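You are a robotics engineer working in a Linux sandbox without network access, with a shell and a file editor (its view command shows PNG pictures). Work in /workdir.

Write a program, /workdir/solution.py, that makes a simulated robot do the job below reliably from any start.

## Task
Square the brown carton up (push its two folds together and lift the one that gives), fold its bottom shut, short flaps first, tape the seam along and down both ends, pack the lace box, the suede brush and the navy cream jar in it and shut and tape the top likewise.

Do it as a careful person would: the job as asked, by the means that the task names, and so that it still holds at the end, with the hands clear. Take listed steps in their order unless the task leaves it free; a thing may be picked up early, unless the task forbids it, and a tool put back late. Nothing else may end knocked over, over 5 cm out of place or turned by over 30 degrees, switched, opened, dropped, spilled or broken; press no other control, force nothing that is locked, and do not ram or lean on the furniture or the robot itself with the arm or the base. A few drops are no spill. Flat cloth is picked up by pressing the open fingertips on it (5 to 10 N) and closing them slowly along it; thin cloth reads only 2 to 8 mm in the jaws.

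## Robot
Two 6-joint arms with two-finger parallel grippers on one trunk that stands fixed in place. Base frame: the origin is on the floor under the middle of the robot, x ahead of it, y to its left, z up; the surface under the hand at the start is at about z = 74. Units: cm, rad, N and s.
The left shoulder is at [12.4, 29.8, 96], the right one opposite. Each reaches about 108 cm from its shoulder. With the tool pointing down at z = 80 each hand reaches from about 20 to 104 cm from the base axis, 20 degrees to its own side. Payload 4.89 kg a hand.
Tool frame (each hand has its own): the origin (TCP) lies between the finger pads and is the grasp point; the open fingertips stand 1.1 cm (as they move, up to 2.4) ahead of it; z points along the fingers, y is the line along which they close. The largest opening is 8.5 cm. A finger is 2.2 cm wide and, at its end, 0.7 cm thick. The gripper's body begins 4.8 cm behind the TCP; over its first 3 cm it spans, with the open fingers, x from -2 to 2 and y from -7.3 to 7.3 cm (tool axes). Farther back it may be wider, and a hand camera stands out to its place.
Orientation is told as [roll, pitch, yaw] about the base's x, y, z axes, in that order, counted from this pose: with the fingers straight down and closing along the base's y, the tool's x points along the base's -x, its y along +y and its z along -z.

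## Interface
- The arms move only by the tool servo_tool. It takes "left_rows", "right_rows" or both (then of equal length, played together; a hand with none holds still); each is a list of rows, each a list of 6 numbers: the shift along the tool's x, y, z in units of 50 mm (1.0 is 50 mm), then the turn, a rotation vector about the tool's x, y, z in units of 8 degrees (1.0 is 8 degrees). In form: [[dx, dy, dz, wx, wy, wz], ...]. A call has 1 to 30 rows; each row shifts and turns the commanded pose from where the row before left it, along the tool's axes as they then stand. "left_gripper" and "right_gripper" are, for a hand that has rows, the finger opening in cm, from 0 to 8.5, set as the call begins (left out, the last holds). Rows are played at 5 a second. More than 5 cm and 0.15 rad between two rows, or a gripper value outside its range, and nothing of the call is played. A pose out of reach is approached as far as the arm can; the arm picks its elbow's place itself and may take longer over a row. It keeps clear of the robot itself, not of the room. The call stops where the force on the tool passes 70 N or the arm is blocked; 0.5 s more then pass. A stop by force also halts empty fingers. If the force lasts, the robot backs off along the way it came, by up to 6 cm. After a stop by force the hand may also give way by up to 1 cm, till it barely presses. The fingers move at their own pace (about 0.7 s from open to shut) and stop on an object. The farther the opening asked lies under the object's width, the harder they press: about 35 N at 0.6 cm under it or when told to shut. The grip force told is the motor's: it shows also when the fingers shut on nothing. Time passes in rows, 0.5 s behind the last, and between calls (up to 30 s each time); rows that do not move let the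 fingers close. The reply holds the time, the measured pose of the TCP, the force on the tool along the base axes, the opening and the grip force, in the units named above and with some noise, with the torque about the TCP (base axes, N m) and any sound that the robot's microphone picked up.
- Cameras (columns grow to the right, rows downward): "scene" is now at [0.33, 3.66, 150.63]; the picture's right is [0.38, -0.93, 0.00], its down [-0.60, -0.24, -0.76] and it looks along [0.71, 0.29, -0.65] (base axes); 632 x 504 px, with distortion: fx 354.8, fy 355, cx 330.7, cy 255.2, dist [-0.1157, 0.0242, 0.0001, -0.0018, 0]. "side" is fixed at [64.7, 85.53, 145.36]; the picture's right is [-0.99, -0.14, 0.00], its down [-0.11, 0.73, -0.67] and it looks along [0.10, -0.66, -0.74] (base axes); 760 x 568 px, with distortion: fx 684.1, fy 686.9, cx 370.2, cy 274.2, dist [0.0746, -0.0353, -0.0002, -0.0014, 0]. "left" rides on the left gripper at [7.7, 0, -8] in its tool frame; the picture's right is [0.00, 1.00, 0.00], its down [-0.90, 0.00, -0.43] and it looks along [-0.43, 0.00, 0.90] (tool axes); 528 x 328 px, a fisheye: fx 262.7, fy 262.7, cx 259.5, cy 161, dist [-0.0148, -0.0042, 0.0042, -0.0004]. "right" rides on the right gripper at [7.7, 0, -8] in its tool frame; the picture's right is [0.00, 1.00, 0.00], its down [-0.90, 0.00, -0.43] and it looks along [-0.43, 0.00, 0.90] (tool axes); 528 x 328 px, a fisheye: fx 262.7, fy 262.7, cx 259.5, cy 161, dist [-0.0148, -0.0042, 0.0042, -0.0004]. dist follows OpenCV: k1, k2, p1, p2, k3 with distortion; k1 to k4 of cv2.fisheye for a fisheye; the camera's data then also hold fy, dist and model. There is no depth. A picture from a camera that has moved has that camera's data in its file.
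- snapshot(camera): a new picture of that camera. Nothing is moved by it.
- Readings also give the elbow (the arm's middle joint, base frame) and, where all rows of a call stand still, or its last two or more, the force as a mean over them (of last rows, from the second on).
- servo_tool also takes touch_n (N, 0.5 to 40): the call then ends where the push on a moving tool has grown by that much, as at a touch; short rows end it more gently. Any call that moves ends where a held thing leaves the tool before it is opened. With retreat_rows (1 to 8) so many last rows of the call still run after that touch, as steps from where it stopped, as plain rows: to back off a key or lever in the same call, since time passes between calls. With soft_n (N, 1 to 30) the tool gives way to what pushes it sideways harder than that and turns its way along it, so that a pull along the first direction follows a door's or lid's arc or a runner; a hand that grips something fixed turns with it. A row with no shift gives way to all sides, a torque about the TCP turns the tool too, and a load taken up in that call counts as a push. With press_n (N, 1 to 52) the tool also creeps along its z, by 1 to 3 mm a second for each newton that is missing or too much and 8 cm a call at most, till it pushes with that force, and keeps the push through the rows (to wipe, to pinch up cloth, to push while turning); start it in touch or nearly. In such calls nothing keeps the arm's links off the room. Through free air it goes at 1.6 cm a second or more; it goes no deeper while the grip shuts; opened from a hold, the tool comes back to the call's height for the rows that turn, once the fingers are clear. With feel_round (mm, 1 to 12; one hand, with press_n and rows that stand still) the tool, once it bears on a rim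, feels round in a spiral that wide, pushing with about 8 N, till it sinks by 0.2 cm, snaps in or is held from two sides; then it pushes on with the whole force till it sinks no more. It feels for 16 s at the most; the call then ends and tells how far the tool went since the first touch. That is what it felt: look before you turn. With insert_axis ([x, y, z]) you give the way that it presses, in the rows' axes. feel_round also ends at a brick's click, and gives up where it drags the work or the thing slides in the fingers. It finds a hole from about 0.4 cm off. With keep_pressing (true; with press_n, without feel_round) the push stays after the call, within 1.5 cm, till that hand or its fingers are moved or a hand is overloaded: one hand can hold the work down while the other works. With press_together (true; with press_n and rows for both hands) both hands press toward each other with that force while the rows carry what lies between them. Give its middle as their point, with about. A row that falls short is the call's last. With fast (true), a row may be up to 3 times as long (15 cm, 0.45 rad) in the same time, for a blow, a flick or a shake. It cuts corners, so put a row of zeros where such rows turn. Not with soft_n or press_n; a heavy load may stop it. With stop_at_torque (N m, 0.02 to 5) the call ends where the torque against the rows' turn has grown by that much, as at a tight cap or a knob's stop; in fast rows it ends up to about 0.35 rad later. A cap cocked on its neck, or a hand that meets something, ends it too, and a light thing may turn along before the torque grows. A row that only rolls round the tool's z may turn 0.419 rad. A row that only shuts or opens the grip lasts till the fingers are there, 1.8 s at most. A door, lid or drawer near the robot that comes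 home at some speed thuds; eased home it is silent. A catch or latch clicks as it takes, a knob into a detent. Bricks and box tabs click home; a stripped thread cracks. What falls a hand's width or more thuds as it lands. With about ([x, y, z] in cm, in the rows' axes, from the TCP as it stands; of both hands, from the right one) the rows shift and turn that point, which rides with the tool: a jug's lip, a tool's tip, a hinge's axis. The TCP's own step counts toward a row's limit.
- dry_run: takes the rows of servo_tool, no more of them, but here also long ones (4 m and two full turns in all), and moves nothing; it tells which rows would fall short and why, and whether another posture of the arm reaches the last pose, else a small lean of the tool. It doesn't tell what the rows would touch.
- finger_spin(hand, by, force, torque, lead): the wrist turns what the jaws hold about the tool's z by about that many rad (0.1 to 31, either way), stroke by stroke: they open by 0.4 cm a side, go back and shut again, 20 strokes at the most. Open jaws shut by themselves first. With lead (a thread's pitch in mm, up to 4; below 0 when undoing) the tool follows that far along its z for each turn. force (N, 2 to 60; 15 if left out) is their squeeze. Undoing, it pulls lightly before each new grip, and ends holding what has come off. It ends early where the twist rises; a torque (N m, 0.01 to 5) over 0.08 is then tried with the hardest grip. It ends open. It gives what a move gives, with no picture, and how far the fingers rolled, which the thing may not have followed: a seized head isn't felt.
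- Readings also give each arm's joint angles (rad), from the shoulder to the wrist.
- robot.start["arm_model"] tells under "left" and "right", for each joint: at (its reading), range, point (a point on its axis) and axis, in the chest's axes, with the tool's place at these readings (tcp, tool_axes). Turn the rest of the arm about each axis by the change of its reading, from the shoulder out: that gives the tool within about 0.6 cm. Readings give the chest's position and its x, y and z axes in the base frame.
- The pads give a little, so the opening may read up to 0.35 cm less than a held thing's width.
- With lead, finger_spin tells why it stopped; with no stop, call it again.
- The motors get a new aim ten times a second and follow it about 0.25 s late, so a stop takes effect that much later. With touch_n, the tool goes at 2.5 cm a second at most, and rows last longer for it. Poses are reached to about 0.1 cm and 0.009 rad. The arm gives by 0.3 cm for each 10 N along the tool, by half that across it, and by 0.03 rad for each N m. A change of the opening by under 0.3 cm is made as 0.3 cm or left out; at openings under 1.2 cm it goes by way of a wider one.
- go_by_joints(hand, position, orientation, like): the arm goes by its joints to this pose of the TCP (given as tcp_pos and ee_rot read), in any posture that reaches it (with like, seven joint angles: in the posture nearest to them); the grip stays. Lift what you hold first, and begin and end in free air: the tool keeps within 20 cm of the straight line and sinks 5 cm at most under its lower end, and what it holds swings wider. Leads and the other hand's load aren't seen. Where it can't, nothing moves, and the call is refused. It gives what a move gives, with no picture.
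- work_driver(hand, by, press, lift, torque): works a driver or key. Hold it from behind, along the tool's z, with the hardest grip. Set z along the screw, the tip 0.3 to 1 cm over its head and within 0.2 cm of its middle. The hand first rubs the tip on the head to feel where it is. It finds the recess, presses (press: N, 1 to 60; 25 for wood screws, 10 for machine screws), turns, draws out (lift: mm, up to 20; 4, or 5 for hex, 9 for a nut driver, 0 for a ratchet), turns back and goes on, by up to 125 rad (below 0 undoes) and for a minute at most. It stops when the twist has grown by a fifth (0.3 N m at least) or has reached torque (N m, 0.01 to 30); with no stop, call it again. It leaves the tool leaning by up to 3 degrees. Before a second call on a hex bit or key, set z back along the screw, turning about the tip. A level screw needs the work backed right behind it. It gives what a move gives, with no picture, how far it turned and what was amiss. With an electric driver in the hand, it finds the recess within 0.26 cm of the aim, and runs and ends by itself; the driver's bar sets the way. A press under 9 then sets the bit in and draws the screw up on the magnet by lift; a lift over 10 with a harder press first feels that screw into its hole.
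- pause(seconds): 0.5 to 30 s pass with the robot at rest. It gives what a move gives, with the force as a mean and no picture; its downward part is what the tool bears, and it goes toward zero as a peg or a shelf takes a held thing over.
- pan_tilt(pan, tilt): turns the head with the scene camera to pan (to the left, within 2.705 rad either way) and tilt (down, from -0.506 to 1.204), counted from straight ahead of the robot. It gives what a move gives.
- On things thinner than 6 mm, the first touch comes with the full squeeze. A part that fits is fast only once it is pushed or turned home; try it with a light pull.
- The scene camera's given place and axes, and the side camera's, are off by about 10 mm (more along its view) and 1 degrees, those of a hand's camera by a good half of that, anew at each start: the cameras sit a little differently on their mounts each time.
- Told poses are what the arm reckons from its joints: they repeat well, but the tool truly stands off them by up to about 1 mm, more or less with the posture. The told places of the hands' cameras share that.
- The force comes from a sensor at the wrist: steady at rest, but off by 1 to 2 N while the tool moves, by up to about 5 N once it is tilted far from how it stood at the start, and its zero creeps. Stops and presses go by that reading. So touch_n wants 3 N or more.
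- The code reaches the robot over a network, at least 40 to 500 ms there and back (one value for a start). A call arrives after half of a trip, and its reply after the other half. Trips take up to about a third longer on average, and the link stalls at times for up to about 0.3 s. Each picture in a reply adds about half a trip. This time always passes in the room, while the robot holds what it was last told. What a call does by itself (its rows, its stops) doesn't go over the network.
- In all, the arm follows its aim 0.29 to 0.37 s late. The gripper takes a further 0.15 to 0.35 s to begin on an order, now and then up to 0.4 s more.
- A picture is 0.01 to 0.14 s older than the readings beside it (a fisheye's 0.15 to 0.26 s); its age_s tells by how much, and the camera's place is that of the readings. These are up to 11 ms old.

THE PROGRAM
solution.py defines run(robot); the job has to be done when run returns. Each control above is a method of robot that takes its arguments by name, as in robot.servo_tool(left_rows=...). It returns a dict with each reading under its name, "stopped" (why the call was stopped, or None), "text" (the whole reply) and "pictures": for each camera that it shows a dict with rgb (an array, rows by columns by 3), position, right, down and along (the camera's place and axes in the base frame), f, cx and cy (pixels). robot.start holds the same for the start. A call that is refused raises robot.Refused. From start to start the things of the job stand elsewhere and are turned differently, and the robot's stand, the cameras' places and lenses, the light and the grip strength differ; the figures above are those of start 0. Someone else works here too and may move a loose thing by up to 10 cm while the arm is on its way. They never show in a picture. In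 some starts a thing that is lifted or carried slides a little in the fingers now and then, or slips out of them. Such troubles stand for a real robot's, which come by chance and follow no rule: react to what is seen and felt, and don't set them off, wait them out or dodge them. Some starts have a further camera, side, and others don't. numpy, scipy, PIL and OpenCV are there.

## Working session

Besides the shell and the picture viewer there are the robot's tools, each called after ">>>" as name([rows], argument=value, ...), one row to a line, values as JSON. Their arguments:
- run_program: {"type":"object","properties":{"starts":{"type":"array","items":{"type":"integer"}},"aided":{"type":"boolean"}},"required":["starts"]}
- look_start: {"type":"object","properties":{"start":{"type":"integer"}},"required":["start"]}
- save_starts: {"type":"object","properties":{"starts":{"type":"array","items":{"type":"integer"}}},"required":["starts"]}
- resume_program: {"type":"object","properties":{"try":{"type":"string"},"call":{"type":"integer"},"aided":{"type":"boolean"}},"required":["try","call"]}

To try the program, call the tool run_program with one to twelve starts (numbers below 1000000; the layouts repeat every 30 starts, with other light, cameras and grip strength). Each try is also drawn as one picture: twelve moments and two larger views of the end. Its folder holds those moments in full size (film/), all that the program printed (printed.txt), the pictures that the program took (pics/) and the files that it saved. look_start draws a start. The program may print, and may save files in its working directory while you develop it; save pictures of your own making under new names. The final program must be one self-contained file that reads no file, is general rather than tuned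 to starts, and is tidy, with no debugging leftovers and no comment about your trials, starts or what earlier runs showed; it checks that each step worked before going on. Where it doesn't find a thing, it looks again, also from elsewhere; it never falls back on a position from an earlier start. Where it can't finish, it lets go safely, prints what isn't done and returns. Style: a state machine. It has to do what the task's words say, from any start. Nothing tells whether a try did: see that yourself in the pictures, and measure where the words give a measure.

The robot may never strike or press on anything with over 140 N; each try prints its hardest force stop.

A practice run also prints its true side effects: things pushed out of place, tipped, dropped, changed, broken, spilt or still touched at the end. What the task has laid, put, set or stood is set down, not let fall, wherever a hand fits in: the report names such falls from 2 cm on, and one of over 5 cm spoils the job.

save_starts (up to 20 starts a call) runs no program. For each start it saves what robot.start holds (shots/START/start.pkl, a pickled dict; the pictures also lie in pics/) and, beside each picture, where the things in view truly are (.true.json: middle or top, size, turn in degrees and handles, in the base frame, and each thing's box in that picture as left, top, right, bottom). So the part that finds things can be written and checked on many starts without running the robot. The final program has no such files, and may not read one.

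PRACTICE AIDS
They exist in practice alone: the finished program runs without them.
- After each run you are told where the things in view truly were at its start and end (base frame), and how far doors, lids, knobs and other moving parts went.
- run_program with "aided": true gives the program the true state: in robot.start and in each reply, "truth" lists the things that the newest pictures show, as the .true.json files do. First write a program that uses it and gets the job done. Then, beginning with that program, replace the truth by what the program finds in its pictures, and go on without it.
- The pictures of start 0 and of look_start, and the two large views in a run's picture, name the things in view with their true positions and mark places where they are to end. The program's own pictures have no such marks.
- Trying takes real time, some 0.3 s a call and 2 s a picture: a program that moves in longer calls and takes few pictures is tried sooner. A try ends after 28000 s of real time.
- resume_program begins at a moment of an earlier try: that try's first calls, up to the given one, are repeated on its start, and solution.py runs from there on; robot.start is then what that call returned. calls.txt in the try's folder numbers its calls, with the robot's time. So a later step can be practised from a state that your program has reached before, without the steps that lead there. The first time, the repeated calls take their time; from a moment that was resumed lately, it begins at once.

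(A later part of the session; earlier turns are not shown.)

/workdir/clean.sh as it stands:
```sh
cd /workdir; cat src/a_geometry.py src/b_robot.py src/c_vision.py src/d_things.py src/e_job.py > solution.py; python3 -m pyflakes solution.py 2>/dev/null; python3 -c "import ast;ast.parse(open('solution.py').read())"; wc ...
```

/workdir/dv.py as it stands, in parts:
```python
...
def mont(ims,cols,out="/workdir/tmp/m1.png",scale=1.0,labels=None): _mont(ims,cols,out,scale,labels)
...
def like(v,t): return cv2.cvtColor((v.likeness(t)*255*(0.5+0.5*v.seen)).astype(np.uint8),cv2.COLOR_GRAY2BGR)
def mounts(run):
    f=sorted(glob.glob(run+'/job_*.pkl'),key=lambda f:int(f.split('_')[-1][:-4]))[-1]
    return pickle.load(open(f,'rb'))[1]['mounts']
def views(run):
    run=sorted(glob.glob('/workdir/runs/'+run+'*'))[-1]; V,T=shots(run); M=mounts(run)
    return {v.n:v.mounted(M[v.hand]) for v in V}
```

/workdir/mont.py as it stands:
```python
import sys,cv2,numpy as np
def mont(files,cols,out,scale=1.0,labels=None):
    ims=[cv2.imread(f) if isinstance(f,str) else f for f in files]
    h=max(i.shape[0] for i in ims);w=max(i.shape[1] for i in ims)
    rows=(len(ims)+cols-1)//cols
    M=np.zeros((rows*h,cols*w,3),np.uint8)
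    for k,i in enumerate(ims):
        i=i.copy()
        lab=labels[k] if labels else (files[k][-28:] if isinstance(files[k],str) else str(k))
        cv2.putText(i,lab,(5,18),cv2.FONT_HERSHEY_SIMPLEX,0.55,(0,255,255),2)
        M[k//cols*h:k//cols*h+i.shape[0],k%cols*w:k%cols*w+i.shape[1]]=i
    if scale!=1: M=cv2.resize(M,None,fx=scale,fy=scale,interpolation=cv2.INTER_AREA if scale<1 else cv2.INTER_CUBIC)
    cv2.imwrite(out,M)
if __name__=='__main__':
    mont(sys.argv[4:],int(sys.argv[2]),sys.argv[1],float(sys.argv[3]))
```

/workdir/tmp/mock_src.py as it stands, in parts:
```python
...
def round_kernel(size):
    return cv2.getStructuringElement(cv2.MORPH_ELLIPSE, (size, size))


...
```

View /workdir/runs/045_start39/film.png

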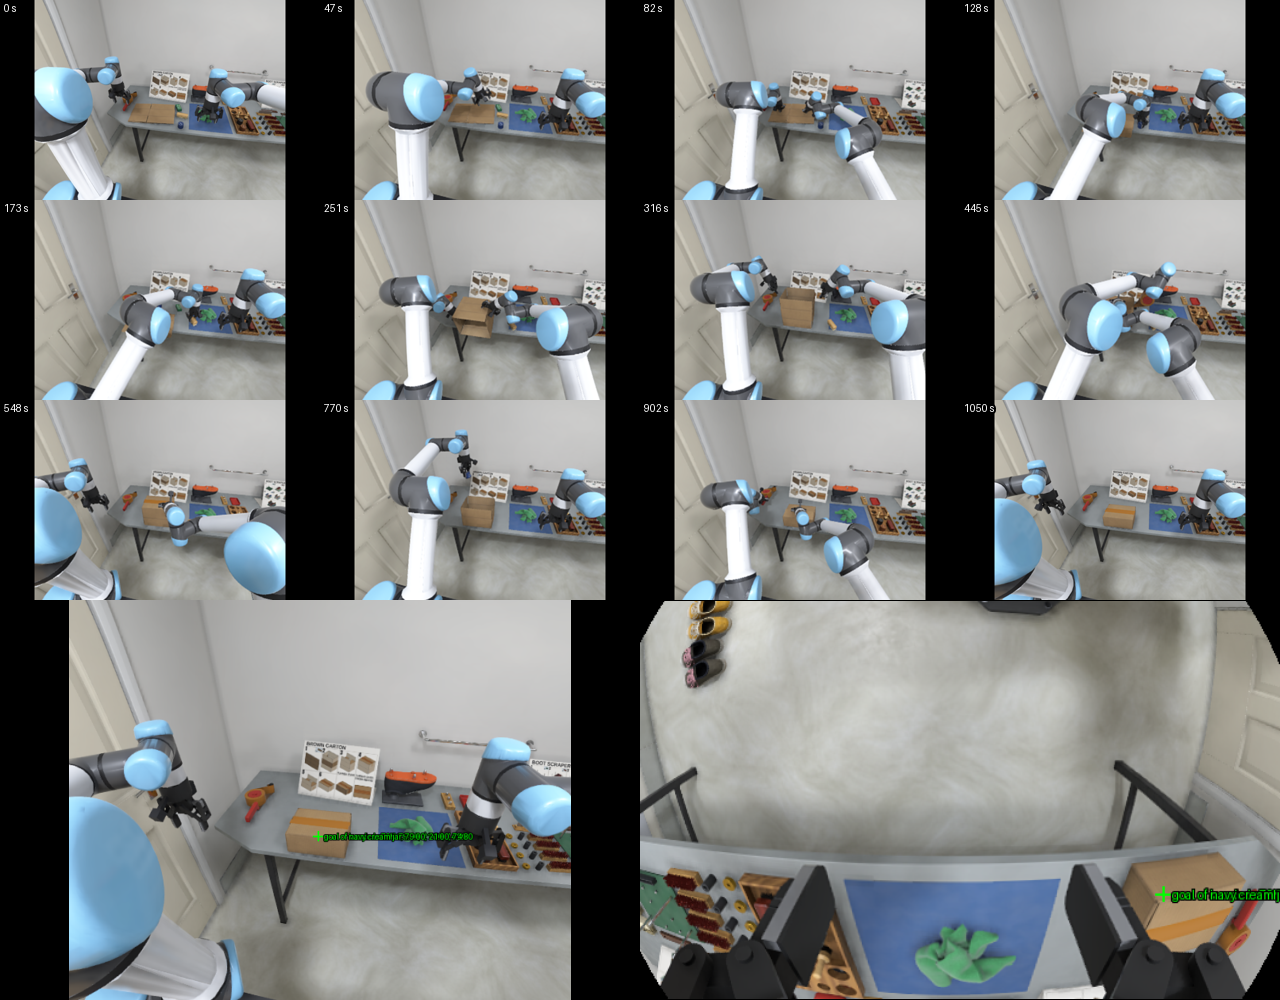

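```bash
cd /workdir; cp solution.py old/fallback_045.py; cat runs/045_start39/printed.txt runs/045_start40/printed.txt; ls runs/045_start39 runs/045_start39/film
```

```text
All done.
All done.
runs/045_start39:
calls.txt
film
film.png
pics
printed.txt
solution.py

runs/045_start39/film:
00_0s.png
01_47s.png
02_82s.png
03_128s.png
04_173s.png
05_251s.png
06_316s.png
07_445s.png
08_548s.png
09_770s.png
10_902s.png
11_1050s.png
```

```bash
cd /workdir; cat > tmp/odd.py <<'E'
exec(open('/workdir/dv.py').read())
def odd(v):
    f=np.dstack([v.colour/0.22, v.light/0.5]).astype(np.float32)
    small=np.clip(cv2.resize(f,None,fx=0.25,fy=0.25,interpolation=cv2.INTER_AREA)*16+(128,128,0),0,255).astype(np.uint8)
    ground=(cv2.resize(cv2.medianBlur(small,33),f.shape[1::-1]).astype(np.float32)-(128,128,0))/16
    d=np.clip(np.linalg.norm(f-ground,axis=-1),0,1).astype(np.float32)
    return cv2.morphologyEx(d,cv2.MORPH_CLOSE,round_kernel(7))
S=[('042',270),('042',276),('042',291),('042',297),('033_start5',66),('033_start5',70),('032',272),('032',288)]
cache={};ims=[];lab=[]
for r,n in S:
    V=cache.setdefault(r,None) or views(r); cache[r]=V
    n=min(V,key=lambda k:abs(k-n)); v=V[n]
    ims+=[np.ascontiguousarray(v.rgb[...,::-1]),cv2.cvtColor((odd(v)*255).astype(np.uint8),cv2.COLOR_GRAY2BGR)]; lab+=[f'{r} {n}','']
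mont(ims,4,scale=0.8,labels=lab)
E
python3 tmp/odd.py
```

```text
Traceback (most recent call last):
  File "/workdir/tmp/odd.py", line 11, in <module>
    V=cache.setdefault(r,None) or views(r); cache[r]=V
                                  ~~~~~^^^
  File "<string>", line 35, in views
  File "<string>", line 32, in mounts
IndexError: list index out of range
```

View /workdir/tmp/m1.png

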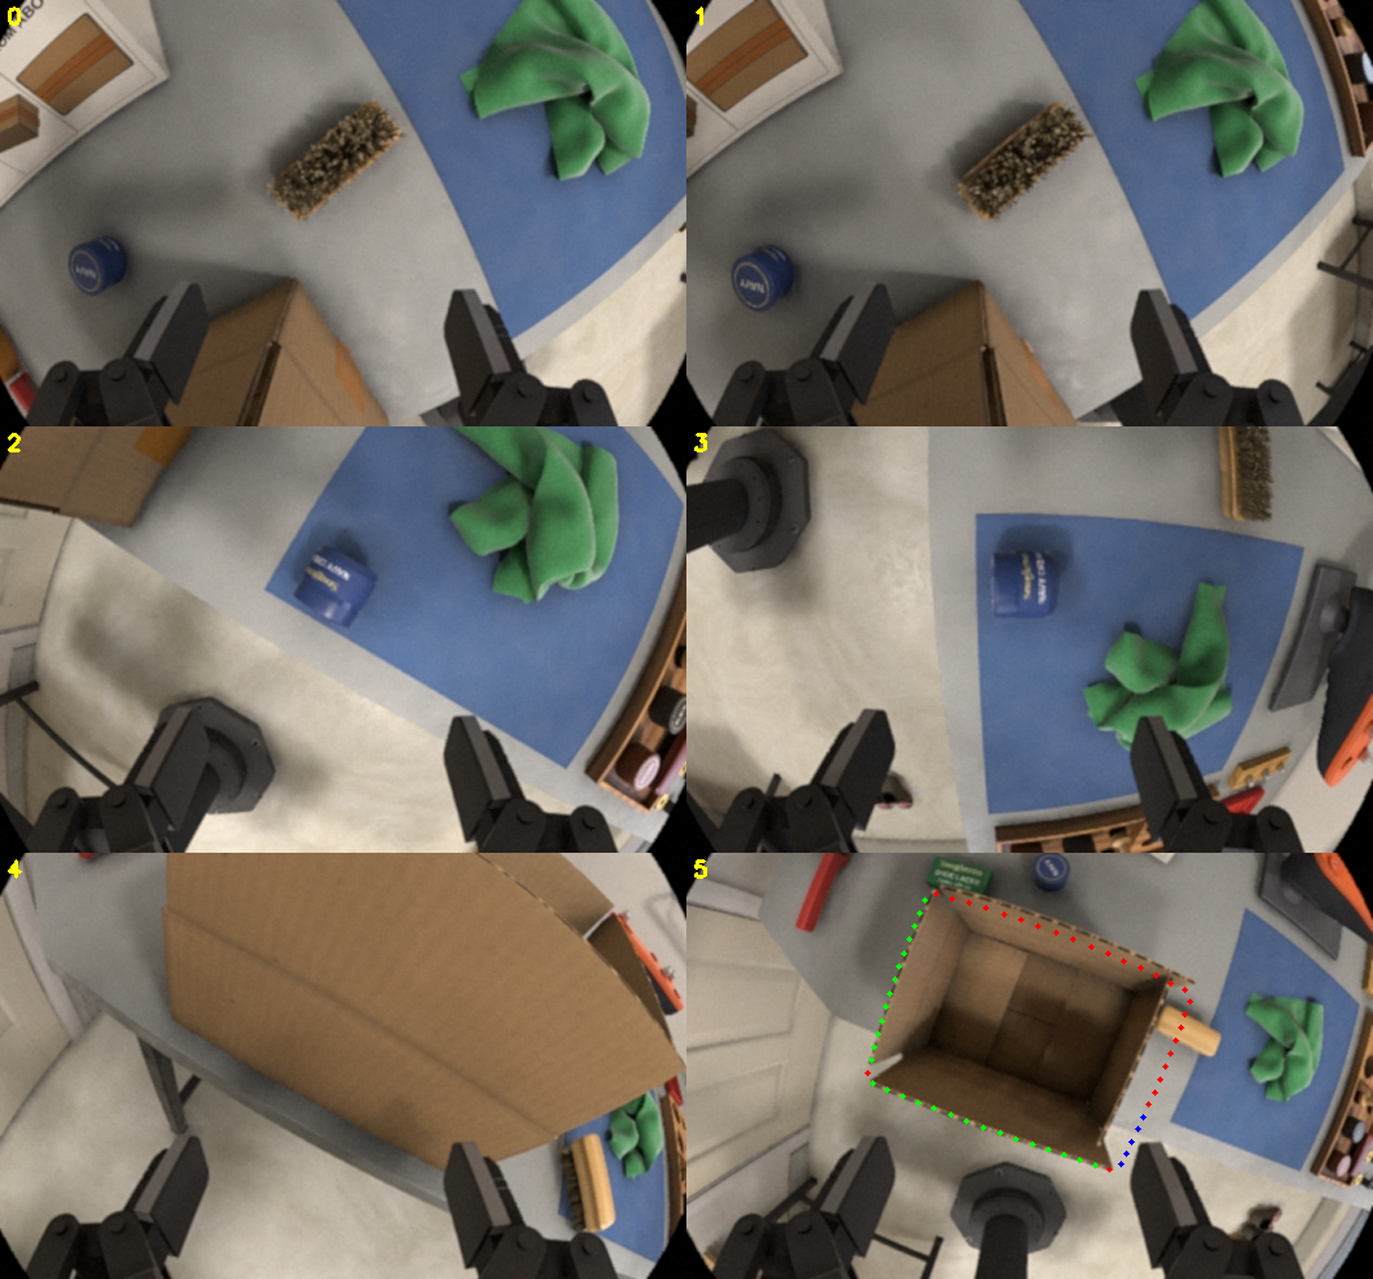

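```bash
cd /workdir; python3 - <<'E'
s=open('dv.py').read()
s=s.replace("""def mounts(run):
""","""def mounts(run):
    if not glob.glob(run+'/job_*.pkl'): run='/workdir/runs/040_start7'
""")
open('dv.py','w').write(s)
E
ls runs/042_start7 runs/044_start7 | head -30; python3 tmp/odd.py
```

```text
runs/042_start7:
calls.txt
film
film.png
job_240.pkl
log.txt
pics
printed.txt
shots.pkl
solution.py
trace.txt

runs/044_start7:
calls.txt
film
film.png
job_240.pkl
job_270.pkl
job_286.pkl
job_302.pkl
job_318.pkl
job_334.pkl
job_350.pkl
log.txt
pics
printed.txt
shots.pkl
solution.py
trace.txt
```

View /workdir/tmp/m1.png

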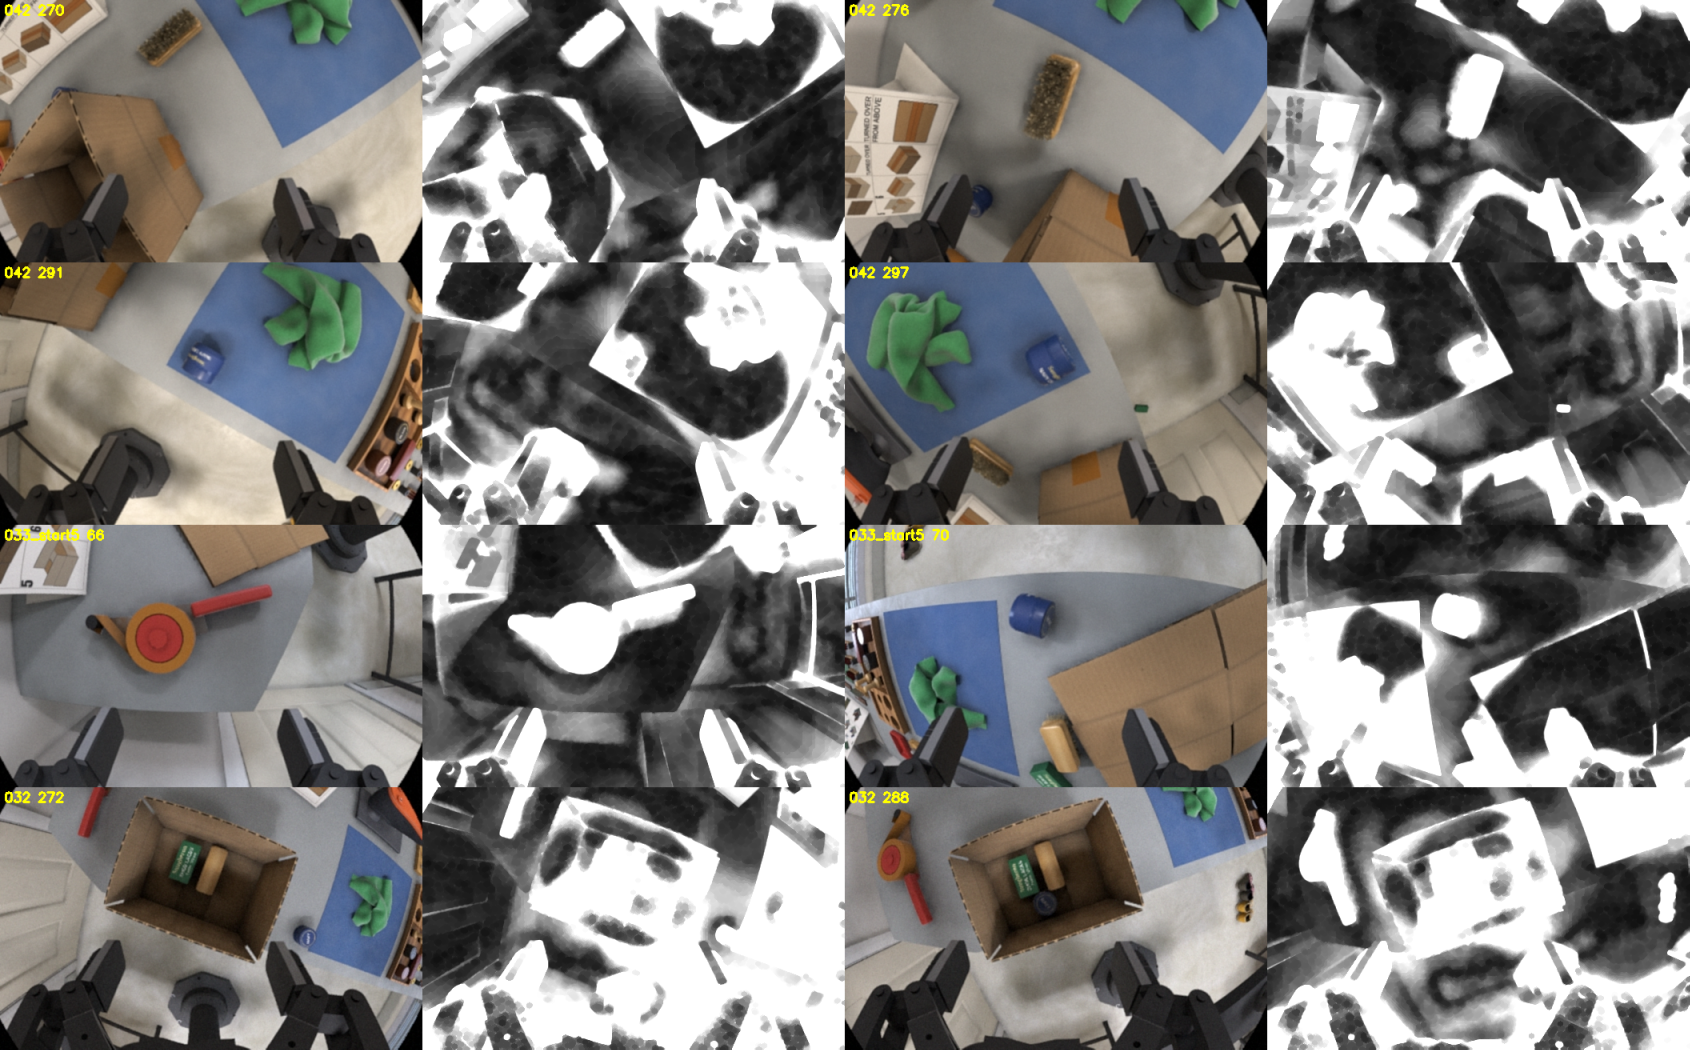

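```bash
cd /workdir; cat > tmp/odd.py <<'E'
exec(open('/workdir/dv.py').read())
def th(c,k=71): 
    c=cv2.GaussianBlur(c.astype(np.float32),(0,0),1.0)
    return cv2.morphologyEx(c,cv2.MORPH_TOPHAT,round_kernel(k))
def maps(v):
    r,b=v.colour[...,0],v.colour[...,1]; L=v.light
    rough=cv2.blur(np.abs(L-cv2.medianBlur(L,5)),(7,7))
    return [th(L)/0.8, th(-L)/0.6, th(b-r)/0.6, th(r+0.5*b)/0.25, cv2.blur(r-b,(5,5))/0.5, rough/0.08]
S=[('042',276),('042',272),('042',291),('042',297),('033_start5',70),('032',288),('044',270)]
cache={};ims=[];lab=[]
for r,n in S:
    V=cache.setdefault(r,None) or views(r); cache[r]=V
    n=min(V,key=lambda k:abs(k-n)); v=V[n]
    ims+=[np.ascontiguousarray(v.rgb[:230,120:400,::-1])]+[cv2.cvtColor((np.clip(m,0,1)*255).astype(np.uint8)[:230,120:400],cv2.COLOR_GRAY2BGR) for m in maps(v)]; lab+=[f'{r} {n}','light','dark','bluer','purple','brown','rough']
mont(ims,7,scale=0.8,labels=lab)
E
time python3 tmp/odd.py
```

```text
real	0m11.490s
user	0m10.610s
sys	0m1.080s
```

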